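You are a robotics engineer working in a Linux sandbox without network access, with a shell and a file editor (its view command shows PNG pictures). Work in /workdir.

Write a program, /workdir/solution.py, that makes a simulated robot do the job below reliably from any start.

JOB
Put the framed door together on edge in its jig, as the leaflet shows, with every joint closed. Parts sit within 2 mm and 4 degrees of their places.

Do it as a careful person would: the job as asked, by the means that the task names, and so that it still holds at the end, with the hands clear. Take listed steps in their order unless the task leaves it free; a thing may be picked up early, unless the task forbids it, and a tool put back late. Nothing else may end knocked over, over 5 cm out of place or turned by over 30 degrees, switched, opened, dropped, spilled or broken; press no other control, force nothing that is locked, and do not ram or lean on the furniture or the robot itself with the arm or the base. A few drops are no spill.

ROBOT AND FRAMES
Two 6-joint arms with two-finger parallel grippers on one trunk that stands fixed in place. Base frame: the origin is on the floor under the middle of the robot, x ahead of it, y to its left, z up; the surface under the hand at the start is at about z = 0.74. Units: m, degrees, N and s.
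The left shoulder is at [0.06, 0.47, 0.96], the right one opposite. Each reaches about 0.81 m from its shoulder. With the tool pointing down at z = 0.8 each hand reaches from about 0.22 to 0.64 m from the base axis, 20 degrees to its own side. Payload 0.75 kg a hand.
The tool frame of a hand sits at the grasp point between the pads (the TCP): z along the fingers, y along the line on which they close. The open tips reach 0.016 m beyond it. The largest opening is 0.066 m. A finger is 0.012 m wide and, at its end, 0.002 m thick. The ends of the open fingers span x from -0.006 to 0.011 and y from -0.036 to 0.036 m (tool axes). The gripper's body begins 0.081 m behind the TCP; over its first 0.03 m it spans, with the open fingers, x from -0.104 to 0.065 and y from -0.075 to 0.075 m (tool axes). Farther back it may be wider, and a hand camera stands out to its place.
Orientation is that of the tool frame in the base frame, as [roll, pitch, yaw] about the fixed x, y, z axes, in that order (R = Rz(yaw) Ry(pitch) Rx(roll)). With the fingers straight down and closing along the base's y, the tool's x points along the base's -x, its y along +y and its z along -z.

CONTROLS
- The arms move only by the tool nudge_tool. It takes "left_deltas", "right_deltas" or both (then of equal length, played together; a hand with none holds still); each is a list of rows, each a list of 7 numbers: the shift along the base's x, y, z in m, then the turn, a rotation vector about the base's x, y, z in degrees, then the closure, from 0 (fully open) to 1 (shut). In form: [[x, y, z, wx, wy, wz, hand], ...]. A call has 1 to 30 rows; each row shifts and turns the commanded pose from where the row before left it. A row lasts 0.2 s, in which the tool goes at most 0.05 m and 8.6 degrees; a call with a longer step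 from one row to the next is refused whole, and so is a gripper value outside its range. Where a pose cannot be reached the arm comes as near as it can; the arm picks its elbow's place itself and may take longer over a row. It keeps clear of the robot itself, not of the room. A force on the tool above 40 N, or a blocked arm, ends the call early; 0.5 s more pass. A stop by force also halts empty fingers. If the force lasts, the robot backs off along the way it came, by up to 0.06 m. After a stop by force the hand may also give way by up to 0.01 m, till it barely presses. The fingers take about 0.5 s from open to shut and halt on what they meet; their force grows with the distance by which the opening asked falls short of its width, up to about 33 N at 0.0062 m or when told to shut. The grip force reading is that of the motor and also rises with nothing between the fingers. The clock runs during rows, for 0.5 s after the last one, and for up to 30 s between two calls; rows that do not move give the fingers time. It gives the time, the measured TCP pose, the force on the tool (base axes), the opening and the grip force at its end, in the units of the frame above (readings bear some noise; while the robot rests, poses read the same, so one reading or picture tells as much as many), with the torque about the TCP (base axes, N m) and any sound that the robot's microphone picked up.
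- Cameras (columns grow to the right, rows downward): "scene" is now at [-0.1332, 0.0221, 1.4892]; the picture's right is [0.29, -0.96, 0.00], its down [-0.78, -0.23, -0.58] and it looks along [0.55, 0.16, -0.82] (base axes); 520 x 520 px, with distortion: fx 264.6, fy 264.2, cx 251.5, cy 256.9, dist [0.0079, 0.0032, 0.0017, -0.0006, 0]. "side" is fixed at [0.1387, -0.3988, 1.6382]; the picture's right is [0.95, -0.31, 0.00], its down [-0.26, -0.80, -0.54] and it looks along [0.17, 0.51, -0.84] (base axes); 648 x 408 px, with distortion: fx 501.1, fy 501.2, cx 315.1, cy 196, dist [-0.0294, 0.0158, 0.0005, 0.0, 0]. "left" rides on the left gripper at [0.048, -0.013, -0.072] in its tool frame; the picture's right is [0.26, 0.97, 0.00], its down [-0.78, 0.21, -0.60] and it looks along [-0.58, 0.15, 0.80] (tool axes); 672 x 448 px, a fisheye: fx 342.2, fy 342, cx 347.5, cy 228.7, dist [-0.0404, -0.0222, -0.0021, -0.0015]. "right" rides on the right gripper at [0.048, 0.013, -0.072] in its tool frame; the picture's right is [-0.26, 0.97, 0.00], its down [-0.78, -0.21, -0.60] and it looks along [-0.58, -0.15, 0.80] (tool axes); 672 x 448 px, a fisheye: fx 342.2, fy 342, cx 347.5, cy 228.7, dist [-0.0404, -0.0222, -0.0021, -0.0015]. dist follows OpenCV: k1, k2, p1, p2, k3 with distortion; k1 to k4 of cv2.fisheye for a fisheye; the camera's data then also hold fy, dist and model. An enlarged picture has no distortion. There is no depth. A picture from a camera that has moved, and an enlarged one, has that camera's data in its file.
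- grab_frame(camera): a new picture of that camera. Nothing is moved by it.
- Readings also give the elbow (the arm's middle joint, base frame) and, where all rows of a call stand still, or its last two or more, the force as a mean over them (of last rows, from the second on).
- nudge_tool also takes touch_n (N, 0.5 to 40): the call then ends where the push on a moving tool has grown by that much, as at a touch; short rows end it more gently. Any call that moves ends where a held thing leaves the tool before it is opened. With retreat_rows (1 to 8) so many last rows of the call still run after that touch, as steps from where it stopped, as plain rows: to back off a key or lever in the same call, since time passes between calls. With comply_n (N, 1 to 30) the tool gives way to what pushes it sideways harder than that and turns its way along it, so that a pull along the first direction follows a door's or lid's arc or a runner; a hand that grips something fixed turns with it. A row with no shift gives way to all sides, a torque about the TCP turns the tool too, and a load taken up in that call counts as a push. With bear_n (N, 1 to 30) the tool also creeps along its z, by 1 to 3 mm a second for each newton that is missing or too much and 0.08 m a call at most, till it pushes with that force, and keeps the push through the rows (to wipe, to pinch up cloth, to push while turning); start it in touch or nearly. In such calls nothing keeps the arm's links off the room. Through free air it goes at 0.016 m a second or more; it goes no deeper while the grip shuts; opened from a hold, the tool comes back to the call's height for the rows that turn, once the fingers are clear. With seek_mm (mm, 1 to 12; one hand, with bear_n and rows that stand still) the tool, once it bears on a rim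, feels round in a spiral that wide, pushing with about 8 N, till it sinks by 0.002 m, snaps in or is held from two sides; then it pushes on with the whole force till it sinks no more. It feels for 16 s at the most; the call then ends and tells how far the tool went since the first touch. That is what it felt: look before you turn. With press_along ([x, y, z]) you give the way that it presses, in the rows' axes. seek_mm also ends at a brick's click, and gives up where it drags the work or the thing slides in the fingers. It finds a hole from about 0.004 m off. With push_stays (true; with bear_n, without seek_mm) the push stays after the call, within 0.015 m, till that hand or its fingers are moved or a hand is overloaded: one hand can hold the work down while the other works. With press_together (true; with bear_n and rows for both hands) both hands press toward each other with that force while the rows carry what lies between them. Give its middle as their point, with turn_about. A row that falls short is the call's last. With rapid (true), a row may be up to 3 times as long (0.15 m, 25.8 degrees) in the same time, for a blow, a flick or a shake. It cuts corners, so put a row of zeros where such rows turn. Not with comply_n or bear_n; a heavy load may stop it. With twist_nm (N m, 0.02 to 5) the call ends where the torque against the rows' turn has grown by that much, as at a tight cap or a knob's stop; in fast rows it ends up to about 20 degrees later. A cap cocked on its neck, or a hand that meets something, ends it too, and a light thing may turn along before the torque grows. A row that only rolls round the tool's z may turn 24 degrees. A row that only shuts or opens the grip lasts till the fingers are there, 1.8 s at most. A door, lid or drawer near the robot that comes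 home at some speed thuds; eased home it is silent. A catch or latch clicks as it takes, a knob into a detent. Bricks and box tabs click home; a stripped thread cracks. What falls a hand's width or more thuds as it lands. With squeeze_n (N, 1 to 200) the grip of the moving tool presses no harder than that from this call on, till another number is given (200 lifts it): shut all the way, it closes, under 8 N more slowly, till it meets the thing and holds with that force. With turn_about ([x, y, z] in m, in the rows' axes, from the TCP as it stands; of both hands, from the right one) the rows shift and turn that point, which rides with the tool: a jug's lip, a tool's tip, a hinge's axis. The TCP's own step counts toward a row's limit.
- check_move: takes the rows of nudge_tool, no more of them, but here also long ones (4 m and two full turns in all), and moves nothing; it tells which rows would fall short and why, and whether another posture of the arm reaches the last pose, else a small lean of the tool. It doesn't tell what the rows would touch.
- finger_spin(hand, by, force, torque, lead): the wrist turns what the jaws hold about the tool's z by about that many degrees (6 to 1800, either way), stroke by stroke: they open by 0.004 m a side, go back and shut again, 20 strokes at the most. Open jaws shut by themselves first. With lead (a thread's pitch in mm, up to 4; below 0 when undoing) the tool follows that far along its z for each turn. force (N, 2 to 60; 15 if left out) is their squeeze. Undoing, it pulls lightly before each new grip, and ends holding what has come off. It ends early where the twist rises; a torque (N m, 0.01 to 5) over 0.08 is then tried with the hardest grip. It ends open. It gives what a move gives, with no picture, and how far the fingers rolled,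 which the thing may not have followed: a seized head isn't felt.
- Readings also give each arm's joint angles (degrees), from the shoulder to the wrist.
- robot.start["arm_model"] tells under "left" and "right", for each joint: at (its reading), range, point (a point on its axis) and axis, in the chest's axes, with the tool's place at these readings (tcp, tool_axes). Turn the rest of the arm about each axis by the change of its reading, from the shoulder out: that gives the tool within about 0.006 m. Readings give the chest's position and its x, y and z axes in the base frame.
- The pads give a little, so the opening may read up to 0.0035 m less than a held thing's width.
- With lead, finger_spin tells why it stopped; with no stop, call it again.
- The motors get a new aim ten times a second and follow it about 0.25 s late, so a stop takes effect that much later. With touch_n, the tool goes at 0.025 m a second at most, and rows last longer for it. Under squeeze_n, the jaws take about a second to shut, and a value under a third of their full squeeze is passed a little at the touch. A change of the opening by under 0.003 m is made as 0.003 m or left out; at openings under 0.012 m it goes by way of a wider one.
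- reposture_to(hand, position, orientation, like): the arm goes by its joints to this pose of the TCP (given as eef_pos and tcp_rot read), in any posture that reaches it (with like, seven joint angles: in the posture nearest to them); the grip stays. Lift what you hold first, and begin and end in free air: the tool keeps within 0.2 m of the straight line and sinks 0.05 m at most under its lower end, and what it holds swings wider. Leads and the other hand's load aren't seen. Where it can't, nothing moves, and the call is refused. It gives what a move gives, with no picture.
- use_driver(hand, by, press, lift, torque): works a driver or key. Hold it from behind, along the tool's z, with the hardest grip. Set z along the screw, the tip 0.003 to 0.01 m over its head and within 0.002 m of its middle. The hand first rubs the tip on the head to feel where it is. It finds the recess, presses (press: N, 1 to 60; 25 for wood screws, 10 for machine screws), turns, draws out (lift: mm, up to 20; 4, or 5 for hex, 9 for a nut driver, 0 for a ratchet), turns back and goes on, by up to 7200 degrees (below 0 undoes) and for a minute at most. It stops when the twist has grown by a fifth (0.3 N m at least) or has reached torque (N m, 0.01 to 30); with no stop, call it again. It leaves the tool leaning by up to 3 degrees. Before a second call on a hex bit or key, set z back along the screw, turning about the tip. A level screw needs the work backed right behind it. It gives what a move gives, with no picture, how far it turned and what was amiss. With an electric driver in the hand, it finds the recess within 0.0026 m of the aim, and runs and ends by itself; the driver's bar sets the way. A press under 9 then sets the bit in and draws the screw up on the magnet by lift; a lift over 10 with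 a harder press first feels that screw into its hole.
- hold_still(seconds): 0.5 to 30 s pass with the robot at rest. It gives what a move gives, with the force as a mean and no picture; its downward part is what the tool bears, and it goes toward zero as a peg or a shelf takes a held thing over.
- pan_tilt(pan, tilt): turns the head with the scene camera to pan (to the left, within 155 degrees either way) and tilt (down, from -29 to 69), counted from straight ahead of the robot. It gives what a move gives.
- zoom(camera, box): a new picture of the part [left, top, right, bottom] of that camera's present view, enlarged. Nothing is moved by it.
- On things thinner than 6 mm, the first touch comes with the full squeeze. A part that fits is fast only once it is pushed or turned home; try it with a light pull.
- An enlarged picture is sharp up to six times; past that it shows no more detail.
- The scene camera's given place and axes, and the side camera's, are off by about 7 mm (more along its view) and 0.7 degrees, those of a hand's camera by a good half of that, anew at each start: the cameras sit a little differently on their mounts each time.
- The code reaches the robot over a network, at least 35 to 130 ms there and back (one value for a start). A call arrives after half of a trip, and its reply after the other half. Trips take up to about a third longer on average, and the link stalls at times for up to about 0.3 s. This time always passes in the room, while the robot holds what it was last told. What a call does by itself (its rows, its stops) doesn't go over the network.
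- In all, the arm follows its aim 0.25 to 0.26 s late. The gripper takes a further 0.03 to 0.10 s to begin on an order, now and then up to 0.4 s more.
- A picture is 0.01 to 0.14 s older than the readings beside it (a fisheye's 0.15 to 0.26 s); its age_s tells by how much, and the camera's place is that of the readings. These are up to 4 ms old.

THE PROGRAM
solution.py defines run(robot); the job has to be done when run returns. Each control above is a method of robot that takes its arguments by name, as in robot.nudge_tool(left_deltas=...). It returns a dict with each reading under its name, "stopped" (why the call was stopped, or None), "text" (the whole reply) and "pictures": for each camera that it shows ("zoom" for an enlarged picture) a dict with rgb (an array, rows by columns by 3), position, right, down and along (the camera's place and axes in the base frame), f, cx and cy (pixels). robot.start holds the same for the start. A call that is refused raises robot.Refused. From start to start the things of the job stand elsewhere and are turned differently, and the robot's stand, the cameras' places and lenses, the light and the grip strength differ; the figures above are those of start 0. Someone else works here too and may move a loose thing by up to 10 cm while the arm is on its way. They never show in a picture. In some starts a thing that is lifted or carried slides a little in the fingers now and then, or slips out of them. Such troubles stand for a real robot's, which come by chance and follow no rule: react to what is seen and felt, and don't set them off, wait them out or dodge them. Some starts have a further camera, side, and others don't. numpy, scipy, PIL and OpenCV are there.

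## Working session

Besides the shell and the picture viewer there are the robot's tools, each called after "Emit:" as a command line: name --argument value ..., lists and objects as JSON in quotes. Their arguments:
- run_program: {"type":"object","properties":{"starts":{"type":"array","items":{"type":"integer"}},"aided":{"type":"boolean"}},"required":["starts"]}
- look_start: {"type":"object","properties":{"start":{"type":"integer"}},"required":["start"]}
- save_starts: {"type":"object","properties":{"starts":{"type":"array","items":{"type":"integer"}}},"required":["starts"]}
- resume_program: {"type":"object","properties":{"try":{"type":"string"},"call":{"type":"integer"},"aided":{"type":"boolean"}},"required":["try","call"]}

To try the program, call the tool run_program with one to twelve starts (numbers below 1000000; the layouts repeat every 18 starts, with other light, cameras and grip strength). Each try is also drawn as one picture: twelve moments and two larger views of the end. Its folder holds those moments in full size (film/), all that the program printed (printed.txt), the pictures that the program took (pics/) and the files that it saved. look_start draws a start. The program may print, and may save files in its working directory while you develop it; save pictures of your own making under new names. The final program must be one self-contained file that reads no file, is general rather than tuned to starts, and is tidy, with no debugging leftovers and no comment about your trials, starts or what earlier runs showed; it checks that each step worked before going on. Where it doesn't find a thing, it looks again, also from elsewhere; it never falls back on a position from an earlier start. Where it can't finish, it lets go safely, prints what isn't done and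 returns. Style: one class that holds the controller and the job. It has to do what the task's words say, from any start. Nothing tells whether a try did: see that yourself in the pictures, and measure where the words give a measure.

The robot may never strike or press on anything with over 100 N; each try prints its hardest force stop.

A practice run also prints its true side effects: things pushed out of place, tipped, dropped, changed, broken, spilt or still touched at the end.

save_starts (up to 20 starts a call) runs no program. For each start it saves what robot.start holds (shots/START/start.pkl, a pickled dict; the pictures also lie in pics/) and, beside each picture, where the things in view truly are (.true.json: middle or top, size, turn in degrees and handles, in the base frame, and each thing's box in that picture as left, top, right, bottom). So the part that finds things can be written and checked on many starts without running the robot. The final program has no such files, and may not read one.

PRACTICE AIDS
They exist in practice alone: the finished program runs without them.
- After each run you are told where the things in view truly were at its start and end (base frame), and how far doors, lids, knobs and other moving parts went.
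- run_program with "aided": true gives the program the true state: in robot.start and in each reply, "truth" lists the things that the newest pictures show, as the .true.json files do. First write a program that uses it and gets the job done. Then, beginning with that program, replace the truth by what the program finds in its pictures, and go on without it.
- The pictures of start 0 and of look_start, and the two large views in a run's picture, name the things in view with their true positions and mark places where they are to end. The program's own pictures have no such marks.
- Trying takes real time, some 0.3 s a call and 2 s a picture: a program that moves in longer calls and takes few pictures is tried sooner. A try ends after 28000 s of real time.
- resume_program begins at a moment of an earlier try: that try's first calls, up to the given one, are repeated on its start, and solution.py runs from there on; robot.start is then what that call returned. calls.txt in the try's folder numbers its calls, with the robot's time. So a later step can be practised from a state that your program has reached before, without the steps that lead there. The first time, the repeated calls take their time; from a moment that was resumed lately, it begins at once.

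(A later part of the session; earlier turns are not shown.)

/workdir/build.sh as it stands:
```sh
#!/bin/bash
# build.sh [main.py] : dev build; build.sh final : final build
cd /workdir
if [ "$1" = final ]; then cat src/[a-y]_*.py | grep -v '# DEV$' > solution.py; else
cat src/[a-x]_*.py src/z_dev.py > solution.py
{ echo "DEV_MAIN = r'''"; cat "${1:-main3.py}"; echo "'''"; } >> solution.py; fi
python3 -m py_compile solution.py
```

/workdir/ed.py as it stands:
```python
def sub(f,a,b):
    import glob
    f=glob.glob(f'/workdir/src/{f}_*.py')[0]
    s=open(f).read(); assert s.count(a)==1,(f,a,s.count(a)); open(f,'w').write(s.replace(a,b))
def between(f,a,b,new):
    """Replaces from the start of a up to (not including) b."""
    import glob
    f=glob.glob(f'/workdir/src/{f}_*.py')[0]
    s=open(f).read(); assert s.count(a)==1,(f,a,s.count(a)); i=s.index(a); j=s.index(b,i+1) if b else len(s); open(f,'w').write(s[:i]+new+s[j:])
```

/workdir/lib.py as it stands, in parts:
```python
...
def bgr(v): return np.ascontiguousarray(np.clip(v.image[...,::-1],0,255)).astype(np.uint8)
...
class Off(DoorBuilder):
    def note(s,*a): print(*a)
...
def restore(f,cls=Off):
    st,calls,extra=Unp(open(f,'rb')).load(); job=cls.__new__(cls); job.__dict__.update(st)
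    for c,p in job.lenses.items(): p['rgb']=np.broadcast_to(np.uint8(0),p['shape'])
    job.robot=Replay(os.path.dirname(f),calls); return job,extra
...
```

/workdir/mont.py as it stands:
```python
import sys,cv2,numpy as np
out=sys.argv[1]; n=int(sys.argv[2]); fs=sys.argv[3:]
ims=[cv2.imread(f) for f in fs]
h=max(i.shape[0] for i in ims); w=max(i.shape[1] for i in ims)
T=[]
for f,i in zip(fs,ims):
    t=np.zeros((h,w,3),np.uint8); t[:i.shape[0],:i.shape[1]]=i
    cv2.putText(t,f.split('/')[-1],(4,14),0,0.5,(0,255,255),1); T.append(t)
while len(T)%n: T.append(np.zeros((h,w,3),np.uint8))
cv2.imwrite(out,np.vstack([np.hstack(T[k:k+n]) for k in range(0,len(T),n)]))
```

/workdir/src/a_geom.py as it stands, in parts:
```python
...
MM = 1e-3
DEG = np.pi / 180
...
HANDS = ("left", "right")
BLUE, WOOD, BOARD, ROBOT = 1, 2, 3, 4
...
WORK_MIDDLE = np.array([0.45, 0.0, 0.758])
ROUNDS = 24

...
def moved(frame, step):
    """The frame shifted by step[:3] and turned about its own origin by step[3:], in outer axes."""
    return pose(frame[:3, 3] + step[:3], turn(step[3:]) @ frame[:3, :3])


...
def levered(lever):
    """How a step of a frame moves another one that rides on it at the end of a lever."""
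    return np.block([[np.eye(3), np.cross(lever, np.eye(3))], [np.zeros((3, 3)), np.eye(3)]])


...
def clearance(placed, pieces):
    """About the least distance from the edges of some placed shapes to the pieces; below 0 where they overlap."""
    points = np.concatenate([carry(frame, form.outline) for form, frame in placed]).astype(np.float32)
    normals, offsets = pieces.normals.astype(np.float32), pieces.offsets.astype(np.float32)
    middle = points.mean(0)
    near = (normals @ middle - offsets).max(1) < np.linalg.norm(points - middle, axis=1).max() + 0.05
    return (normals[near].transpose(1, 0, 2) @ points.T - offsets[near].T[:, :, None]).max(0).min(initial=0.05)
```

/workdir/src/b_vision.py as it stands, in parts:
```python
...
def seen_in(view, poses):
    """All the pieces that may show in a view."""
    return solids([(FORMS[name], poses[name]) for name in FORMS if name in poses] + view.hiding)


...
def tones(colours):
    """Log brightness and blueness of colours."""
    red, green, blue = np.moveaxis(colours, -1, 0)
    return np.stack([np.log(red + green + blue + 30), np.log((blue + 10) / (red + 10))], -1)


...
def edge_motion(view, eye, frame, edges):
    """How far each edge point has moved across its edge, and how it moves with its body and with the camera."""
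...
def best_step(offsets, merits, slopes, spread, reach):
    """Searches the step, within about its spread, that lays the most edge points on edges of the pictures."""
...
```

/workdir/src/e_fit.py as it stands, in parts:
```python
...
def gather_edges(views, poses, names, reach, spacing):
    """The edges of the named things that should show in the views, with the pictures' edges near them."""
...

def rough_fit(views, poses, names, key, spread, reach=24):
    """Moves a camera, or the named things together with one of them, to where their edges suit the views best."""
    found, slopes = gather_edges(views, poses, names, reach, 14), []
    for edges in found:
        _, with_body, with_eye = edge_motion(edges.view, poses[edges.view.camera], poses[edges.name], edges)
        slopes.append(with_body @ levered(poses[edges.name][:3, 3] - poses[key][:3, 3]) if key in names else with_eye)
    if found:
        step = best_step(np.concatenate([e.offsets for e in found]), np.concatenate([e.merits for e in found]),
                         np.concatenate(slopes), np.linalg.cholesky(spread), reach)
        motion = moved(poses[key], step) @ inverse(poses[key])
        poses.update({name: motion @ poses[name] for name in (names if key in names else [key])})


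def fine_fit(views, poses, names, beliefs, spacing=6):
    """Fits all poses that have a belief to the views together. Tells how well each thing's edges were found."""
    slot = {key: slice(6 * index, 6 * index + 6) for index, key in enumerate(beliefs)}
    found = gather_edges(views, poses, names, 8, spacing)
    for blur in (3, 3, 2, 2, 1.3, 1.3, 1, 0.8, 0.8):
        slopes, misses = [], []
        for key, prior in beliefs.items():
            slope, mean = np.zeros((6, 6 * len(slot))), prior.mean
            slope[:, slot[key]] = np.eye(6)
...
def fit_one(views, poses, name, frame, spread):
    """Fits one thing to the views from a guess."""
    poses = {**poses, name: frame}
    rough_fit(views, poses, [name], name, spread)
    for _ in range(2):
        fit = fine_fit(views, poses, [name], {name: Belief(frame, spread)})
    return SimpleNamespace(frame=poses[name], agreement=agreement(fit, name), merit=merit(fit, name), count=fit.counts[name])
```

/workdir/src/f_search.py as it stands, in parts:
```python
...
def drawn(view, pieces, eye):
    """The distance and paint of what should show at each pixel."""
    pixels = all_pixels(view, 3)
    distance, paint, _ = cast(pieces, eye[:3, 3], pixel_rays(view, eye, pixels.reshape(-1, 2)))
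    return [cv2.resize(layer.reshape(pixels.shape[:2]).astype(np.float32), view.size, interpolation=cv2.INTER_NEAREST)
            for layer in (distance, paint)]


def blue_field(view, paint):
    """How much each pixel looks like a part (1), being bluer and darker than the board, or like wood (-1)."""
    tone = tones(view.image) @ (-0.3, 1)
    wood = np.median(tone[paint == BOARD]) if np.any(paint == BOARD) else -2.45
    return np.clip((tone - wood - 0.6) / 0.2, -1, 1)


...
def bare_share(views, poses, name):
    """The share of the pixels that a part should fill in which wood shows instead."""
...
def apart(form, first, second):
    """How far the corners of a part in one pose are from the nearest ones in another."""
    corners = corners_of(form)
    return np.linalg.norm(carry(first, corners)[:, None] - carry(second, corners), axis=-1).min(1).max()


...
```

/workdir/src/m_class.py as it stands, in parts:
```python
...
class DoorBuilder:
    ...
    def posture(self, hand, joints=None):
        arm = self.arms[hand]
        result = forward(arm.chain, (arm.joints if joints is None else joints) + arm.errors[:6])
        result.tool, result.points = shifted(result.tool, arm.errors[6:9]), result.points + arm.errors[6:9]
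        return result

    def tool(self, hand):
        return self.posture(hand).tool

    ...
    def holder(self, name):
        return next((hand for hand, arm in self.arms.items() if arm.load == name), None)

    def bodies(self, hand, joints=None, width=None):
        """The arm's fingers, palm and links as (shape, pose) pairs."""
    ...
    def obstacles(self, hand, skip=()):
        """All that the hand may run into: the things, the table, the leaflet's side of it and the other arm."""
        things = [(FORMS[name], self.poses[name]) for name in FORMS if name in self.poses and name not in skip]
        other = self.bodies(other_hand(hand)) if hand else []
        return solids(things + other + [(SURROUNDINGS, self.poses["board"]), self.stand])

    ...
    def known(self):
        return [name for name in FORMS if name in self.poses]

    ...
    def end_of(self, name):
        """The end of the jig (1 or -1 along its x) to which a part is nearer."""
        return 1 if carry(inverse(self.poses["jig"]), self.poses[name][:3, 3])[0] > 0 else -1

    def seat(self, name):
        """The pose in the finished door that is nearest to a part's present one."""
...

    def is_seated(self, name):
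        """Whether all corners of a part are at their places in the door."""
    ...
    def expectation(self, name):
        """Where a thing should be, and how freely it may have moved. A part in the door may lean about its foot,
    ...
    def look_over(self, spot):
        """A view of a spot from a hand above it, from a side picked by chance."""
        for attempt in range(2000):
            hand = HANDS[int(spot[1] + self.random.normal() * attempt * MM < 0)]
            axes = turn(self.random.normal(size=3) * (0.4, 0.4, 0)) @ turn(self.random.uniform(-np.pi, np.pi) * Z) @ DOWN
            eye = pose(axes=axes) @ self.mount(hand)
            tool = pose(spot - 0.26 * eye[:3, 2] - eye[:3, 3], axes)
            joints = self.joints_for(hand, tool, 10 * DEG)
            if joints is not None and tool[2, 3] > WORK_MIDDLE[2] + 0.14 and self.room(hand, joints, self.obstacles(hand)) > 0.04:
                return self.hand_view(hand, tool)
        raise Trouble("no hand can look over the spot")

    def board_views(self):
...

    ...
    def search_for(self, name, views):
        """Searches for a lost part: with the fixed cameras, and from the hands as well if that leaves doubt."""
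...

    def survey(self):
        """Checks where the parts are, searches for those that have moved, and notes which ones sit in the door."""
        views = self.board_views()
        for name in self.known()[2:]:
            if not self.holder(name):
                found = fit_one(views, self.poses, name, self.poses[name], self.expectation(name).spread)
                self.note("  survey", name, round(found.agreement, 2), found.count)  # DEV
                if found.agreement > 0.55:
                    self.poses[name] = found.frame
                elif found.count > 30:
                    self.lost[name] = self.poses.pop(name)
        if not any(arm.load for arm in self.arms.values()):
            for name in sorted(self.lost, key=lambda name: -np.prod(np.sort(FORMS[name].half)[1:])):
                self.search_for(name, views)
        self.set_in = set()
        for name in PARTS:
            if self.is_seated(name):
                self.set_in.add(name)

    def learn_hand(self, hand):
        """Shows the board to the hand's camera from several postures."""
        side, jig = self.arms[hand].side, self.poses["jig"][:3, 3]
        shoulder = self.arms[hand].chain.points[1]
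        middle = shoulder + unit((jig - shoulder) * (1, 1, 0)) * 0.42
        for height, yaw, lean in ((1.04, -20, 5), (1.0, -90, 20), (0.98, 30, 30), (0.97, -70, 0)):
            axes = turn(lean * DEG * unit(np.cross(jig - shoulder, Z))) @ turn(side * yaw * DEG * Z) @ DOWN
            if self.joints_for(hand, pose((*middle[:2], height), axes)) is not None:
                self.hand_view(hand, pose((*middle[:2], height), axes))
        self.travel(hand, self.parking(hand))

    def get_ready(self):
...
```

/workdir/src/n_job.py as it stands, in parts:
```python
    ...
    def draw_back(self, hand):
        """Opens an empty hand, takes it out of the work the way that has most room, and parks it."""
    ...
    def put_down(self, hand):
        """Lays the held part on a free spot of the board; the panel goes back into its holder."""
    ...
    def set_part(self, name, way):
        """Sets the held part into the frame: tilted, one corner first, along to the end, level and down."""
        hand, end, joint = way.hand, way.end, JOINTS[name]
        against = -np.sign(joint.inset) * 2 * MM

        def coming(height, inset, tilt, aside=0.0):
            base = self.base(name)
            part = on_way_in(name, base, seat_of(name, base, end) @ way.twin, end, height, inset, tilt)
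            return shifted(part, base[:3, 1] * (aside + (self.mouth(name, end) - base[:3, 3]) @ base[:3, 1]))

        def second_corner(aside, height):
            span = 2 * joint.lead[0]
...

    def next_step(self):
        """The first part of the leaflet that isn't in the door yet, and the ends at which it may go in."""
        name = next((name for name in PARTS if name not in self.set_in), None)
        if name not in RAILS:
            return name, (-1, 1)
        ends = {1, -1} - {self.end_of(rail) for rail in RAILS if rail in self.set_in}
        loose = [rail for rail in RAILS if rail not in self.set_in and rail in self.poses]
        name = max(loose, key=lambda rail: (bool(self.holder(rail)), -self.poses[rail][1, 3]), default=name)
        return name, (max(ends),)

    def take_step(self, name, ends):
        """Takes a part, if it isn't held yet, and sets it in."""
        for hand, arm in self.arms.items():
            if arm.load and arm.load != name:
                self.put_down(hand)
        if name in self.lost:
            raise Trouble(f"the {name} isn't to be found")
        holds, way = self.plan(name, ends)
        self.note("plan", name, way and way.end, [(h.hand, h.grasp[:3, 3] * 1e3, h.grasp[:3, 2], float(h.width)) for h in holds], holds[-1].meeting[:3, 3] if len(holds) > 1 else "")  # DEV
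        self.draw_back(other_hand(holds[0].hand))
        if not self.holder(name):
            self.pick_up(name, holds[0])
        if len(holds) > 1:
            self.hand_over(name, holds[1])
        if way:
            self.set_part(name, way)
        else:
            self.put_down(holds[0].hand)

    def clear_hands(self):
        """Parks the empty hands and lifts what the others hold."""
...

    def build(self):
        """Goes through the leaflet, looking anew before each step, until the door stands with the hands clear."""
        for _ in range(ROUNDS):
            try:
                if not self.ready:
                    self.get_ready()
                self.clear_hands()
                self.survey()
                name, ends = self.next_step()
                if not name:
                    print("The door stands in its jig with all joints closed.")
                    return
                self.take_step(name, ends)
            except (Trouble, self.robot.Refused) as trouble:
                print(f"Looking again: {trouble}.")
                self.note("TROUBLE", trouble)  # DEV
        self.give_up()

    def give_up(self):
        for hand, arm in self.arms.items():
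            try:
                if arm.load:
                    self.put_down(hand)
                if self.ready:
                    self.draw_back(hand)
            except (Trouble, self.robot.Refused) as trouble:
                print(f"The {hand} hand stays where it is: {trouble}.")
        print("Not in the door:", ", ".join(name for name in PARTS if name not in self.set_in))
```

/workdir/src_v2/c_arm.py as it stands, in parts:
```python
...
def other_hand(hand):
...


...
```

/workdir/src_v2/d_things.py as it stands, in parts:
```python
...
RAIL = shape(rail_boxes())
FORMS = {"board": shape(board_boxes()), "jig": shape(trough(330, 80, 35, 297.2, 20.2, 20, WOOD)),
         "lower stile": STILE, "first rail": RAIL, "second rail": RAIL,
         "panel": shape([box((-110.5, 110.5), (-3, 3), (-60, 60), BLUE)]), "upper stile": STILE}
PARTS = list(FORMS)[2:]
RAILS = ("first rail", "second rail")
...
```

```bash
cd /workdir && python3 - <<'EOF'
from ed import *
between('m',"    def survey","    def learn_hand",'''    def survey(self):
        """Checks where the parts are, searches for those that have moved, and notes which ones sit in the door."""
        views = self.board_views()
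        for name in self.known()[2:]:
            if not self.holder(name):
                found = fit_one(views, self.poses, name, self.poses[name], self.expectation(name).spread)
                bare = bare_share(views, {**self.poses, name: found.frame}, name)
                self.note("  survey", name, round(found.agreement, 2), found.count, "bare", round(bare, 2))  # DEV
                if found.agreement > 0.55 and bare < 0.15:
                    self.poses[name] = found.frame
                elif bare_share(views, self.poses, name) > 0.1 or name not in self.set_in and found.count > 30:
                    self.lost[name] = self.poses.pop(name)
                    self.set_in.discard(name)
        for name in sorted(self.lost, key=lambda name: -np.prod(np.sort(FORMS[name].half)[1:])):
            self.search_for(name, views)
        self.set_in = set()
        for name in PARTS:
            if self.is_seated(name):
                self.set_in.add(name)

''')
sub('m','''            hand = HANDS[int(spot[1] + self.random.normal() * attempt * MM < 0)]
''','''            hand = HANDS[int(spot[1] + self.random.normal() * attempt * MM < 0)]
            hand = other_hand(hand) if self.arms[hand].load else hand
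''')
between('n',"    def next_step","    def take_step",'''    def next_step(self):
        """The first part of the leaflet that isn't in the door yet, and the ends at which it may go in.
        Of the rails, one that is held comes first, then one that stands in the frame, then the right one."""
        name = next((name for name in PARTS if name not in self.set_in), None)
        if name not in RAILS:
            return name, (-1, 1)
        ends = {1, -1} - {self.end_of(rail) for rail in RAILS if rail in self.set_in}
        loose = [rail for rail in RAILS if rail not in self.set_in and rail in self.poses]
        near = [rail for rail in loose if self.end_of(rail) in ends and apart(RAIL, self.poses[rail], self.seat(rail)) < 0.05]
        name = max(loose, key=lambda rail: (bool(self.holder(rail)), rail in near, -self.poses[rail][1, 3]), default=name)
        return name, (self.end_of(name) if name in near else max(ends),)

''')
between('n',"    def build",None,'''    def build(self):
        """Goes through the leaflet, looking anew before each step, until the door stands with the hands clear."""
        troubles = Counter()
        for _ in range(ROUNDS):
            try:
                if not self.ready:
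                    self.get_ready()
                self.clear_hands()
                self.survey()
                name, ends = self.next_step()
                if not name:
                    print("The door stands in its jig with all joints closed.")
                    return
                self.take_step(name, ends)
            except (Trouble, self.robot.Refused) as trouble:
                print(f"Looking again: {trouble}.")
                self.note("TROUBLE", trouble)  # DEV
                troubles[str(trouble)] += 1
                if troubles[str(trouble)] == PATIENCE:
                    break
        self.give_up()

    def give_up(self):
        """Lays down what is held, parks the hands and tells what is missing."""
        for hand, arm in self.arms.items():
            try:
                if arm.load:
                    self.put_down(hand)
                if self.ready:
                    self.draw_back(hand)
            except (Trouble, self.robot.Refused) as trouble:
                print(f"The {hand} hand stays where it is: {trouble}.")
        print("Not done. Not in the door:", ", ".join(name for name in PARTS if name not in self.set_in) or "nothing")
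''')
sub('a',"ROUNDS = 24","ROUNDS, PATIENCE = 24, 4")
sub('n',"against = -np.sign(joint.inset) * 2 * MM","against = -np.sign(joint.inset) * 3 * MM")
EOF
cat > t12.py <<'EOF'
from lib import *
# replays the surveys + searches at the start of earlier runs
for run in sys.argv[1:]:
    for f in sorted(glob.glob(run+'/s*search.pkl'))[:3]:
        job,(name,)=restore(f)
        job.robot.k-=3*len(job.mounted); views=job.board_views()
        print(f[5:], name, [(n[:7],round(bare_share(views,job.poses,n),2)) for n in job.known()[2:]], 'lost', round(bare_share(views,{**job.poses,name:job.lost[name]},name),2))
        job.ready=False; t=time.time(); job.search_for(name,views); print('  t',round(time.time()-t,1))
EOF
python3 t12.py runs/016_start{0,2,3,4,5} 2>&1 | cut -c1-220
```

```text
016_start0/s001search.pkl lower stile [('first r', np.float64(0.0)), ('second ', np.float64(0.02)), ('panel', np.float64(0.0)), ('upper s', np.float64(0.05))] lost 1.0
search lower stile 0 (np.float64(0.98), 1109, 936, True, array([254.31, 304.6 , 782.9 ]), array([-0., -0.,  1.]))
  t 2.7
016_start0/s050search.pkl first rail [('lower s', np.float64(0.11)), ('second ', np.float64(0.13)), ('panel', np.float64(0.0)), ('upper s', np.float64(0.05))] lost 0.21
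search first rail 0 (np.float64(0.84), 264, 189, True, array([ 481.98, -108.42,  767.55]), array([-0., -1.,  0.]))
  t 1.7
016_start2/s001search.pkl lower stile [('first r', np.float64(0.02)), ('second ', np.float64(0.04)), ('panel', np.float64(0.0)), ('upper s', np.float64(0.02))] lost 1.0
search lower stile 0 (np.float64(0.98), 651, 546, True, array([349.24, 188.99, 782.95]), array([-0., -0.,  1.]))
  t 2.0
016_start3/s001search.pkl lower stile [('first r', np.float64(0.01)), ('second ', np.float64(0.01)), ('panel', np.float64(0.0)), ('upper s', np.float64(0.0))] lost 0.97
search lower stile 0 (np.float64(0.88), 519, 520, True, array([493.19, 425.24, 782.99]), array([-0., -0.,  1.]))
  t 2.2
016_start3/s031search.pkl first rail [('lower s', np.float64(0.06)), ('second ', np.float64(0.0)), ('panel', np.float64(0.0)), ('upper s', np.float64(0.0))] lost 0.97
search first rail 0 (np.float64(0.94), 319, 210, True, array([ 520.45, -190.13,  767.54]), array([-0., -1., -0.]))
  t 1.8
016_start3/s065search.pkl panel [('upper s', np.float64(0.02))] lost 0.18
search panel 0 (np.float64(0.59), 381, 690, False, array([598.07, 107.51, 861.26]), array([0.  , 0.3 , 0.96]))
  t 1.6
016_start4/s001search.pkl lower stile [('first r', np.float64(0.03)), ('second ', np.float64(0.06)), ('panel', np.float64(0.0)), ('upper s', np.float64(0.01))] lost 0.97
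search lower stile 0 (np.float64(0.89), 976, 955, True, array([356.39, 141.  , 783.06]), array([-0.,  0.,  1.]))
  t 3.1
016_start5/s001search.pkl lower stile [('first r', np.float64(0.03)), ('second ', np.float64(0.04)), ('panel', np.float64(0.0)), ('upper s', np.float64(0.0))] lost 0.98
search lower stile 0 (np.float64(0.97), 688, 573, True, array([353.45, 100.03, 782.91]), array([ 0., -0.,  1.]))
  t 2.5
```

```bash
cd /workdir && cat > t13.py <<'EOF'
from lib import *
job,(name,)=restore(sys.argv[1])
job.robot.k-=3*len(job.mounted); views=job.board_views()
ims=[]
for v in views[1:3]:
    paint=drawn(v,seen_in(v,job.poses),job.poses[v.camera])[1]
    tone = tones(v.image) @ (-0.3, 1); wood=np.median(tone[paint==BOARD]); print(wood)
    ims.append(np.vstack([bgr(v),cv2.applyColorMap(np.clip((tone-wood+0.4)*128,0,255).astype(np.uint8),cv2.COLORMAP_JET)]))
cv2.imwrite('v/a.png',np.hstack(ims))
EOF
python3 t13.py runs/016_start0/s050search.pkl
```

```text
-2.426760995388031
-2.418478238582611
```

View /workdir/v/a.png

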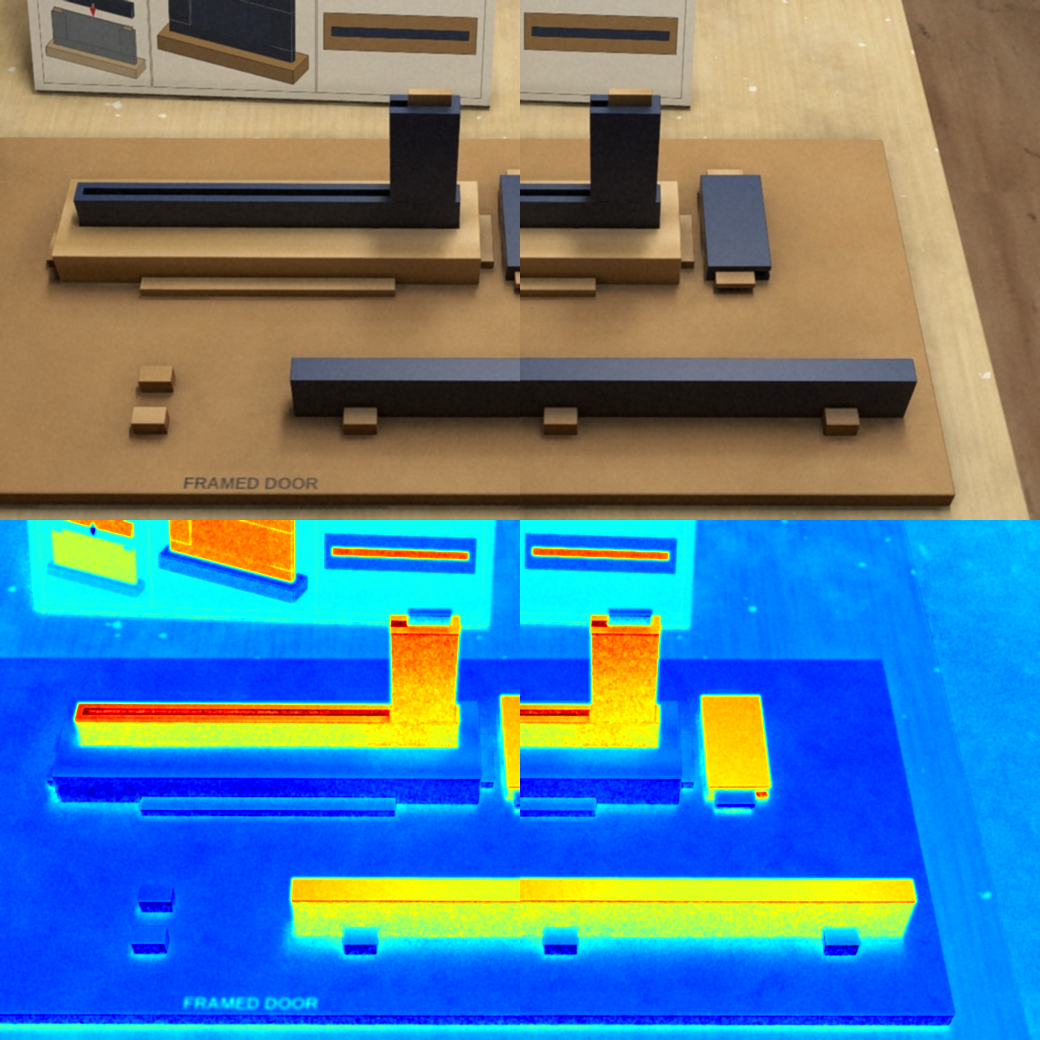

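```bash
cd /workdir && python3 - <<'EOF'
from ed import *
sub('f',"(tone - wood - 0.6) / 0.2","(tone - wood - 0.5) / 0.15")
EOF
python3 t12.py runs/016_start{0,3,4} 2>&1 | sed 's/np.float64//g' | cut -c1-180; ./build.sh
```

```text
016_start0/s001search.pkl lower stile [('first r', (0.0)), ('second ', (0.01)), ('panel', (0.0)), ('upper s', (0.03))] lost 1.0
search lower stile 0 ((0.98), 1107, 935, True, array([254.31, 304.61, 782.91]), array([-0., -0.,  1.]))
  t 2.9
016_start0/s050search.pkl first rail [('lower s', (0.02)), ('second ', (0.0)), ('panel', (0.0)), ('upper s', (0.04))] lost 0.2
search first rail 0 ((0.84), 266, 192, True, array([ 482.01, -108.42,  767.53]), array([-0., -1.,  0.]))
  t 1.7
016_start3/s001search.pkl lower stile [('first r', (0.0)), ('second ', (0.01)), ('panel', (0.0)), ('upper s', (0.0))] lost 0.97
search lower stile 0 ((0.88), 521, 521, True, array([493.2 , 425.24, 782.99]), array([-0., -0.,  1.]))
  t 2.4
016_start3/s031search.pkl first rail [('lower s', (0.03)), ('second ', (0.0)), ('panel', (0.0)), ('upper s', (0.0))] lost 0.96
search first rail 0 ((0.94), 321, 211, True, array([ 520.44, -190.13,  767.54]), array([-0., -1., -0.]))
  t 1.7
016_start3/s065search.pkl panel [('upper s', (0.02))] lost 0.16
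search panel 0 ((0.49), 259, 717, False, array([580.82, 107.67, 846.57]), array([0.  , 0.11, 0.99]))
  t 1.6
016_start4/s001search.pkl lower stile [('first r', (0.03)), ('second ', (0.05)), ('panel', (0.0)), ('upper s', (0.0))] lost 0.97
search lower stile 0 ((0.89), 977, 955, True, array([356.37, 140.99, 783.07]), array([-0.,  0.,  1.]))
  t 3.0
```

Emit:
run_program --starts '[0,3,8,9,10,11,12,13]' --aided true

```text
start 0: the program ran to its end; ended at 1855 s after 847 calls; force stops 1, the hardest at 40 N; side effects: door jig tipped; door jig was pushed out of place; picture: runs/017_start0/film.png
truly, at the start (base frame, m): door stile middle [0.244, 0.301, 0.783], turned -83.0 degrees; door rail middle [0.47, -0.122, 0.767], turned -90.0 degrees; door stile middle [0.31, -0.075, 0.783], turned -90.0 degrees; door rail middle [0.47, -0.207, 0.767], turned -90.0 degrees; door panel middle [0.46, 0.375, 0.818], turned 0.0 degrees; door jig middle [0.46, 0.1, 0.775], turned -90.0 degrees; framed door board middle [0.41, 0.1, 0.757], turned -90.0 degrees
truly, at the end (base frame, m): door stile middle [0.4, 0.102, 0.793], turned 93.0 degrees; door rail middle [0.321, 0.222, 0.782], turned -87.0 degrees; door stile middle [0.254, 0.096, 0.772], turned -87.0 degrees; door rail middle [0.333, -0.023, 0.783], turned 93.0 degrees; door panel middle [0.328, 0.1, 0.783], turned -87.0 degrees
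Looking again: the lower stile isn't where it should be.
Looking again: the upper stile isn't where it should be.
Looking again: the second rail isn't where it should be.
Looking again: the right arm stopped in row 4 (right hand): the held thing left the tool; the commanded pose is now the measured one.
Looking again: the lower stile isn't to be found.
Looking again: the lower stile isn't to be found.
Looking again: the right arm stopped in row 3 (right hand): the force on the tool passed its limit at 40 N (the readings are from after the stop); the commanded pose is now the measured one.
Looking again: no hand can look over the spot.
Looking again: no hand can take the lower stile.
Looking again: no hand can take the lower stile.
Looking again: no hand can take the lower stile.
Looking again: no hand can take the lower stile.
Not done. Not in the door: lower stile, first rail, second rail, panel, upper stile

start 3: the program ran to its end; ended at 350 s after 280 calls; force stops 0; side effects: door rail0 is still touched; picture: runs/017_start3/film.png
truly, at the start (base frame, m): door stile middle [0.481, 0.428, 0.783], turned 170.0 degrees; door rail middle [0.57, -0.122, 0.767], turned -90.0 degrees; door stile middle [0.41, -0.075, 0.783], turned -90.0 degrees; door rail middle [0.57, -0.207, 0.767], turned -90.0 degrees; door panel middle [0.56, 0.375, 0.818], turned 0.0 degrees; framed door board middle [0.51, 0.1, 0.757], turned -90.0 degrees; door jig middle [0.56, 0.1, 0.775], turned -90.0 degrees
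truly, at the end (base frame, m): door stile middle [0.562, 0.101, 0.798], turned 90.0 degrees; door rail middle [0.546, 0.218, 0.896], turned -89.0 degrees; door stile middle [0.413, -0.074, 0.783], turned -90.0 degrees; door rail middle [0.563, -0.022, 0.871], turned 90.0 degrees; door panel middle [0.561, 0.376, 0.818], turned 0.0 degrees; door jig middle [0.562, 0.102, 0.775], turned -90.0 degrees; framed door board middle [0.512, 0.101, 0.757], turned -90.0 degrees; leaflet middle [0.813, 0.193, 0.873], turned -94.0 degrees; waste trap board middle [0.555, 0.1, 0.562], turned -90.0 degrees
Looking again: the second rail isn't where it should be.
Looking again: the left hand can't reach along its way.
Looking again: no place to lay the first rail down.
Looking again: no place to lay the first rail down.
Looking again: no place to lay the first rail down.
Looking again: no place to lay the first rail down.
The left hand stays where it is: no place to lay the first rail down.
Not done. Not in the door: lower stile, first rail, second rail, panel, upper stile

start 8: the program ran to its end; ended at 329 s after 256 calls; force stops 0; side effects: door rail0 is still touched; picture: runs/017_start8/film.png
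truly, at the start (base frame, m): door stile middle [0.31, 0.175, 0.783], turned -90.0 degrees; door rail middle [0.47, -0.222, 0.767], turned -90.0 degrees; door stile middle [0.31, -0.175, 0.783], turned -90.0 degrees; door rail middle [0.47, -0.307, 0.767], turned -90.0 degrees; door panel middle [0.46, 0.275, 0.818], turned 0.0 degrees; door jig middle [0.46, 0.0, 0.775], turned -90.0 degrees; framed door board middle [0.41, 0.0, 0.757], turned -90.0 degrees
truly, at the end (base frame, m): door stile middle [0.46, -0.001, 0.798], turned 90.0 degrees; door rail middle [0.445, 0.122, 0.879], turned -90.0 degrees; door stile middle [0.31, -0.175, 0.783], turned -90.0 degrees; door rail middle [0.46, -0.124, 0.871], turned 90.0 degrees; door panel middle [0.46, 0.275, 0.818], turned 0.0 degrees; door jig middle [0.46, 0.0, 0.775], turned -90.0 degrees; framed door board middle [0.41, 0.0, 0.757], turned -90.0 degrees; leaflet middle [0.728, -0.097, 0.873], turned -93.0 degrees
Looking again: the left hand can't reach along its way.
 start[:3, 3], turn_vector(end[:3, :3] @ start[:3, :3].T)]
                                            ~~~~~~~~~~~^^^^^^^^^^^^^^^^^^^^^^^^^^^^^^^
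  File "solution.py", line 29, in turn_vector
    return Rotation.from_matrix(matrix).as_rotvec()
           ~~~~~~~~~~~~~~~~~~~~^^^^^^^^
  File "scipy/spatial/transform/_rotation.pyx", line 1143, in scipy.spatial.transform._rotation.Rotation.from_matrix
ValueError: Non-positive determinant (left-handed or null coordinate frame) in rotation matrix 0: [[ 5.89e+09  8.58e+11 -3.64e+09]
 [ 8.58e+11  1.25e+14 -5.31e+11]
 [-3.64e+09 -5.31e+11  2.26e+09]].

start 9: the program ran to its end; ended at 446 s after 248 calls; force stops 0; side effects: door stile0 is still touched; picture: runs/017_start9/film.png
truly, at the start (base frame, m): door stile middle [0.507, 0.38, 0.783], turned 173.0 degrees; door rail middle [0.57, -0.072, 0.767], turned -90.0 degrees; door stile middle [0.41, -0.025, 0.783], turned -90.0 degrees; door rail middle [0.57, -0.157, 0.767], turned -90.0 degrees; door panel middle [0.56, 0.425, 0.818], turned 0.0 degrees; framed door board middle [0.51, 0.15, 0.757], turned -90.0 degrees; door jig middle [0.56, 0.15, 0.775], turned -90.0 degrees
truly, at the end (base frame, m): door stile middle [0.498, 0.339, 0.839], turned 9.0 degrees; door rail middle [0.574, -0.102, 0.767], turned -89.0 degrees; door stile middle [0.414, -0.058, 0.783], turned -89.0 degrees; door rail middle [0.576, -0.187, 0.767], turned -89.0 degrees; door panel middle [0.562, 0.397, 0.818], turned 1.0 degrees; door jig middle [0.561, 0.119, 0.775], turned -89.0 degrees; framed door board middle [0.511, 0.118, 0.757], turned -89.0 degrees; waste trap board middle [0.555, 0.15, 0.562], turned -90.0 degrees; leaflet middle [0.817, 0.1, 0.873], turned -88.0 degrees
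Looking again: the left arm stopped in row 8 (left hand): the held thing left the tool; the commanded pose is now the measured one.
Looking again: the left arm stopped in row 3 (left hand): the arm was blocked (hand on something outside); the commanded pose is now the measured one.
Looking again: no place to lay the lower stile down.
Looking again: no hand can look over the spot.
Looking again: no hand can look over the spot.
Looking again: no hand can look over the spot.
Looking again: no hand can look over the spot.
The left hand stays where it is: no place to lay the lower stile down.
Not done. Not in the door: lower stile, first rail, second rail, panel, upper stile

start 10: the program ran to its end; ended at 323 s after 270 calls; force stops 0; side effects: door rail0 is still touched; picture: runs/017_start10/film.png
truly, at the start (base frame, m): door stile middle [0.31, 0.325, 0.783], turned -90.0 degrees; door rail middle [0.47, -0.072, 0.767], turned -90.0 degrees; door stile middle [0.31, -0.025, 0.783], turned -90.0 degrees; door rail middle [0.47, -0.157, 0.767], turned -90.0 degrees; door panel middle [0.46, 0.425, 0.818], turned 0.0 degrees; door jig middle [0.46, 0.15, 0.775], turned -90.0 degrees; framed door board middle [0.41, 0.15, 0.757], turned -90.0 degrees
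truly, at the end (base frame, m): door stile middle [0.46, 0.15, 0.798], turned -90.0 degrees; door rail middle [0.497, 0.274, 0.895], turned -88.0 degrees; door stile middle [0.31, -0.025, 0.783], turned -90.0 degrees; door rail middle [0.46, 0.027, 0.871], turned 90.0 degrees; door panel middle [0.46, 0.425, 0.818], turned 0.0 degrees; door jig middle [0.461, 0.15, 0.775], turned -90.0 degrees; framed door board middle [0.41, 0.15, 0.757], turned -90.0 degrees; leaflet middle [0.744, 0.14, 0.873], turned -85.0 degrees; waste trap board middle [0.455, 0.15, 0.562], turned -90.0 degrees
Looking again: the left hand can't reach along its way.
Looking again: no place to lay the first rail down.
Looking again: no place to lay the first rail down.
Looking again: no place to lay the first rail down.
Looking again: no place to lay the first rail down.
The left hand stays where it is: no place to lay the first rail down.
Not done. Not in the door: lower stile, first rail, second rail, panel, upper stile

start 11: the program ran to its end; ended at 492 s after 333 calls; force stops 0; side effects: door rail0 is still touched; picture: runs/017_start11/film.png
truly, at the start (base frame, m): door stile middle [0.353, 0.152, 0.783], turned 89.0 degrees; door rail middle [0.57, -0.172, 0.767], turned -90.0 degrees; door stile middle [0.41, -0.125, 0.783], turned -90.0 degrees; door rail middle [0.57, -0.257, 0.767], turned -90.0 degrees; door panel middle [0.56, 0.325, 0.818], turned 0.0 degrees; framed door board middle [0.51, 0.05, 0.757], turned -90.0 degrees; door jig middle [0.56, 0.05, 0.775], turned -90.0 degrees
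truly, at the end (base frame, m): door stile middle [0.561, 0.049, 0.798], turned 90.0 degrees; door rail middle [0.524, 0.236, 0.822], turned 127.0 degrees; door stile middle [0.41, -0.125, 0.783], turned -90.0 degrees; door rail middle [0.567, -0.162, 0.8], turned -91.0 degrees; door panel middle [0.561, 0.325, 0.818], turned 0.0 degrees; framed door board middle [0.511, 0.05, 0.757], turned -90.0 degrees; door jig middle [0.561, 0.049, 0.775], turned -90.0 degrees; waste trap board middle [0.555, 0.05, 0.562], turned -90.0 degrees; leaflet middle [0.833, -0.001, 0.873], turned -88.0 degrees
Looking again: the first rail isn't where it should be.
Looking again: no hand can look over the spot.
Looking again: no hand can look over the spot.
Looking again: no hand can look over the spot.
Looking again: no hand can look over the spot.
The left hand stays where it is: the first rail isn't where it should be.
Not done. Not in the door: first rail, second rail, panel, upper stile

start 12: the program ran to its end; ended at 331 s after 254 calls; force stops 0; side effects: door rail0 is still touched; picture: runs/017_start12/film.png
truly, at the start (base frame, m): door stile middle [0.31, 0.275, 0.783], turned -90.0 degrees; door rail middle [0.47, -0.122, 0.767], turned -90.0 degrees; door stile middle [0.31, -0.075, 0.783], turned -90.0 degrees; door rail middle [0.47, -0.207, 0.767], turned -90.0 degrees; door panel middle [0.46, 0.375, 0.818], turned 0.0 degrees; door jig middle [0.46, 0.1, 0.775], turned -90.0 degrees; framed door board middle [0.41, 0.1, 0.757], turned -90.0 degrees
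truly, at the end (base frame, m): door stile middle [0.459, 0.099, 0.798], turned -90.0 degrees; door rail middle [0.478, 0.223, 0.903], turned -91.0 degrees; door stile middle [0.31, -0.075, 0.783], turned -90.0 degrees; door rail middle [0.459, -0.024, 0.871], turned 90.0 degrees; door panel middle [0.46, 0.375, 0.818], turned 0.0 degrees; door jig middle [0.46, 0.1, 0.775], turned -90.0 degrees; framed door board middle [0.41, 0.1, 0.757], turned -90.0 degrees; leaflet middle [0.734, 0.013, 0.873], turned -99.0 degrees; waste trap board middle [0.455, 0.1, 0.562], turned -90.0 degrees
Looking again: the left hand can't reach along its way.
Looking again: no place to lay the first rail down.
Looking again: no place to lay the first rail down.
Looking again: no place to lay the first rail down.
Looking again: no place to lay the first rail down.
The left hand stays where it is: no place to lay the first rail down.
Not done. Not in the door: lower stile, first rail, second rail, panel, upper stile

start 13: the program ran to its end; ended at 331 s after 250 calls; force stops 0; side effects: door rail0 is still touched; picture: runs/017_start13/film.png
truly, at the start (base frame, m): door stile middle [0.36, 0.175, 0.783], turned -90.0 degrees; door rail middle [0.52, -0.222, 0.767], turned -90.0 degrees; door stile middle [0.36, -0.175, 0.783], turned -90.0 degrees; door rail middle [0.52, -0.307, 0.767], turned -90.0 degrees; door panel middle [0.51, 0.275, 0.818], turned 0.0 degrees; framed door board middle [0.46, 0.0, 0.757], turned -90.0 degrees; door jig middle [0.51, 0.0, 0.775], turned -90.0 degrees
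truly, at the end (base frame, m): door stile middle [0.51, 0.0, 0.798], turned 90.0 degrees; door rail middle [0.503, 0.126, 0.887], turned -89.0 degrees; door stile middle [0.36, -0.175, 0.783], turned -90.0 degrees; door rail middle [0.51, -0.123, 0.871], turned 90.0 degrees; door panel middle [0.51, 0.275, 0.818], turned 0.0 degrees; door jig middle [0.51, 0.0, 0.775], turned -90.0 degrees; framed door board middle [0.46, 0.0, 0.757], turned -90.0 degrees; leaflet middle [0.777, 0.068, 0.873], turned -84.0 degrees; waste trap board middle [0.505, 0.0, 0.562], turned -90.0 degrees
Looking again: the first rail came out again.
                                                            ~~~~~~~~~~~~~~~~^^^^^^
  File "solution.py", line 1035, in expectation
    return Belief(self.seat(name), axes @ within(1.5, 0.7, 0.6, 2, 0.5, 0.5) @ axes.T)
                  ~~~~~~~~~^^^^^^
  File "solution.py", line 1008, in seat
    return nearest_twin(name, seat_of(name, self.base(name), self.end_of(name)), self.poses[name])
                                            ~~~~~~~~~^^^^^^
  File "solution.py", line 998, in base
    carrier = self.poses[JOINTS[name].on]
              ~~~~~~~~~~^^^^^^^^^^^^^^^^^
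KeyError: 'lower stile'
```

```bash
cd /workdir && python3 - <<'EOF'
from ed import *
between('e',"def rough_fit","def fine_fit",'''def rough_fit(views, poses, names, key, spread, reach=24):
    """Moves a camera, or the named things together with one of them, to where their edges suit the views best."""
    found, slopes = gather_edges(views, poses, names, reach, 14), []
    levers = {name: levered(poses[name][:3, 3] - poses[key][:3, 3]) for name in (names if key in names else [key])}
    for edges in found:
        _, with_body, with_eye = edge_motion(edges.view, poses[edges.view.camera], poses[edges.name], edges)
        slopes.append(with_body @ levers[edges.name] if key in names else with_eye)
    if found:
        step = best_step(np.concatenate([e.offsets for e in found]), np.concatenate([e.merits for e in found]),
                         np.concatenate(slopes), np.linalg.cholesky(spread), reach)
        poses.update({name: moved(poses[name], lever @ step) for name, lever in levers.items()})


''')
EOF
grep -v groove runs/017_start9/log.txt | sed -n 12,60p | cut -c1-190
```

```text
  f002 c24 t=23.4 left=0.88/811 lcam[ 5.  -2.2  0.8  0.  -0.3  0.1]
  f003 c26 t=29.2 left=0.89/951 lcam[-5.9 -0.4 -2.3  0.1 -0.   0.2]
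  f004 c28 t=34.6 left=0.90/983 lcam[ 2.5  0.7  0.1 -0.1  0.1  0.1]
  f005 c31 t=42.6 right=0.82/469 rcam[11.9 -9.1  5.  -0.1  2.9  0.4]
  f006 c33 t=46.8 right=0.91/756 rcam[2.2 0.9 0.4 0.7 0.8 0. ]
  f007 c35 t=52.6 right=0.95/852 rcam[-3.2 -2.9 -1.6  0.   0.1  0.1]
  f008 c37 t=58.0 right=0.91/664 rcam[ 1.5  0.4  0.2  0.   0.  -0. ]
  survey lower stile 0.97 857 bare 0.0
  survey first rail 0.77 269 bare 0.0
  survey second rail 0.79 208 bare 0.0
  survey panel 0.98 249 bare 0.0
  survey upper stile 0.99 531 bare 0.05
  misfit lower stile [-230.32  -53.03  -15.04] [370.81 208.45  15.17]
  plan time 5.7
plan lower stile -1 [('left', array([53.49,  0.  , 16.03]), array([-0.79, -0.  , -0.61]), 0.019)] 
  f009 c53 t=111.6 lower s=0.89/868(e73/79) left=0.83/1027 lcam[ 2.2 -2.5  2.5  0.1 -0.4  0.3]
      TRUE [-53. 230.   8.] yaw173.0 tilt0 err[-1.1 -0.   0.2] 
  f010 c61 t=118.8 lower s=0.78/895(e49/54) left=0.71/1037 lcam[ 0.4 -0.9  0.6  0.1  0.1  0.2]
      TRUE [-53. 230.   8.] yaw173.0 tilt0 err[-1.2 -0.1  0.3] 
  find_camera left 0.57 [-0.36  0.02  0.45 -0.07 -0.    0.14]
  f011 c71 t=130.9 lower s=0.58/794(e28/37) panel=0.38/334(e27/66) left=0.43/994 lcam[-0.1  1.   1.3 -0.1  0.2  0.1]
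  rescue 0.58 285 0.79 542 [ 1.35  2.68 -3.79 -0.99 -0.87 -0.78]
  f012 c71 t=130.9 lower s=0.78/778(e31/32) panel=0.37/334(e32/66) left=0.59/981 lcam[ 0.   0.6  1.2 -0.   0.1  0.1]
      TRUE [-53. 240.  41.] yaw174.0 tilt1 err[-0.8 -0.1 -0.7] grip[0. 0. 0. 0. 0. 0.] F[2.1, -0.4, -4.1]
  REPLY 74 stopped in row 8 (left hand): the held thing left the tool; the commanded pose is now the measured one {} time: 152.6 | left_eef_pos: [0.4818, 0.3522, 0.9566] | left_tcp_rot: [179
TROUBLE the left arm stopped in row 8 (left hand): the held thing left the tool; the commanded pose is now the measured one
  survey first rail 0.76 269 bare 0.0
  survey second rail 0.8 207 bare 0.0
  survey panel 0.48 295 bare 0.0
  survey upper stile 0.99 528 bare 0.05
search panel 0 (np.float64(0.28), 15, 327, False, array([496.31, 364.59, 811.61]), array([ 0.  , -0.43,  0.9 ]))
  f013 c88 t=169.6 right=0.87/862 rcam[-0.9 -0.3 -0.5 -0.   0.   0.2]
search panel 1 (np.float64(0.23), -11, 338, False, array([528.98, 372.58, 809.92]), array([ 0.  , -0.49,  0.87]))
  f014 c90 t=174.6 left=0.76/335 lcam[ 2.9  3.1 -1.   0.   0.   0.1]
search panel 2 (np.float64(0.27), 11, 415, False, array([501.65, 365.04, 811.64]), array([-0.  , -0.42,  0.91]))
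  f015 c92 t=181.2 left=0.73/526 lcam[-1.  -1.  -0.7  0.3 -0.4 -0.1]
search panel 3 (np.float64(0.16), -5, 421, False, array([537.55, 390.98, 794.08]), array([-0.  ,  0.77, -0.63]))
  f016 c94 t=188.0 left=0.86/309 lcam[-0.2  0.6  0.9  0.2 -0.  -0. ]
search panel 4 (np.float64(0.14), 2, 550, False, array([526.66, 387.63, 814.04]), array([-0.01,  0.74, -0.68]))
  f017 c96 t=197.9 right=0.95/732 rcam[ 0.7  2.   1.  -0.   0.  -0. ]
  found panel [{'name': 'door panel', 'centre': [0.562, 0.428, 0.818], 'size': [0.221, 0.006, 0.12], 'yaw': 0.0, 'tilt': 4, 'foot_top_z': [0.758, 0.878]}]
search lower stile 0 (np.float64(0.99), 768, 600, True, array([502.49, 361.94, 767.45]), array([-0., -1.,  0.]))
  found lower stile TRUE [-63. 211.  -8.] yaw8.0 tilt90 err[-0.3  0.   0.5]
  misfit lower stile [-211.21  -62.77  -30.47] [362.22 222.33  65.07]
  plan time 2.7
plan lower stile None [('left', array([ -2.89, -10.37,   0.  ]), array([0.61, 0.79, 0.  ]), 0.05)] 
  find_camera left 0.54 [-0.83  0.79 -1.21  0.08 -0.08  0.26]
  f018 c104 t=216.5 lower s=0.98/492(e92/92) left=0.55/493 lcam[-0.8  0.3 -1.2  0.1 -0.1  0.3]
      TRUE [-63. 211.  -8.] yaw8.0 tilt90 err[-0.5  0.   0.6] 
```

View /workdir/runs/017_start9/film.png

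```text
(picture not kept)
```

```bash
cd /workdir && python3 mont.py v/a.png 1 runs/017_start9/f010.jpg runs/017_start9/f012.jpg; sed -n 54,76p runs/017_start9/calls.txt | tr '\n' ';'; cat > t14.py <<'EOF'
from lib import *
for f in sys.argv[1:]:
    job,e=restore(f)
    for h,arm in job.arms.items():
        if job.tool(h)[2,3]<1.0 or arm.load:
            p=job.obstacles(h,[arm.load, e[0]]); b=job.bodies(h)
            print(f[-9:],h,job.tool(h)[:3,3]*1e3,'want',job.posture(h,arm.wanted).tool[:3,3]*1e3,'q',arm.joints/DEG,'clear',[round(float(clearance([x],p))*1e3,1) for x in b])
EOF
python3 t14.py runs/017_start9/s0{09,10,11}.pkl
```

```text
54 114.0 s nudge_tool;55 115.2 s nudge_tool;56 116.4 s nudge_tool;57 117.6 s nudge_tool;58 118.8 s nudge_tool;59 118.9 s zoom;60 119.1 s zoom;61 119.2 s zoom;62 122.0 s nudge_tool;63 123.2 s nudge_tool;64 124.4 s nudge_tool;65 125.6 s nudge_tool;66 126.8 s nudge_tool;67 128.4 s nudge_tool;68 130.9 s nudge_tool;69 131.0 s zoom;70 131.1 s zoom;71 131.2 s zoom;72 143.3 s nudge_tool;73 150.0 s nudge_tool;74 152.6 s nudge_tool;75 154.2 s nudge_tool;76 157.5 s nudge_tool;/s009.pkl left [434.66 388.88 834.45] want [434.26 389.3  836.64] q [  14.82   12.86  147.17 -164.09   34.21   -4.7 ] clear [6.5, 44.8, 39.7, 50.0, 50.0]
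/s010.pkl left [443.85 388.82 810.93] want [442.76 388.22 811.41] q [  13.97   19.98  145.21 -166.79   38.9    -2.09] clear [3.1, 37.4, 25.2, 50.0, 50.0]
/s011.pkl left [458.35 394.09 833.59] want [460.13 388.92 837.57] q [  12.3    15.31  142.4  -165.97   30.71   -4.57] clear [3.6, 34.1, 26.4, 50.0, 50.0]
```

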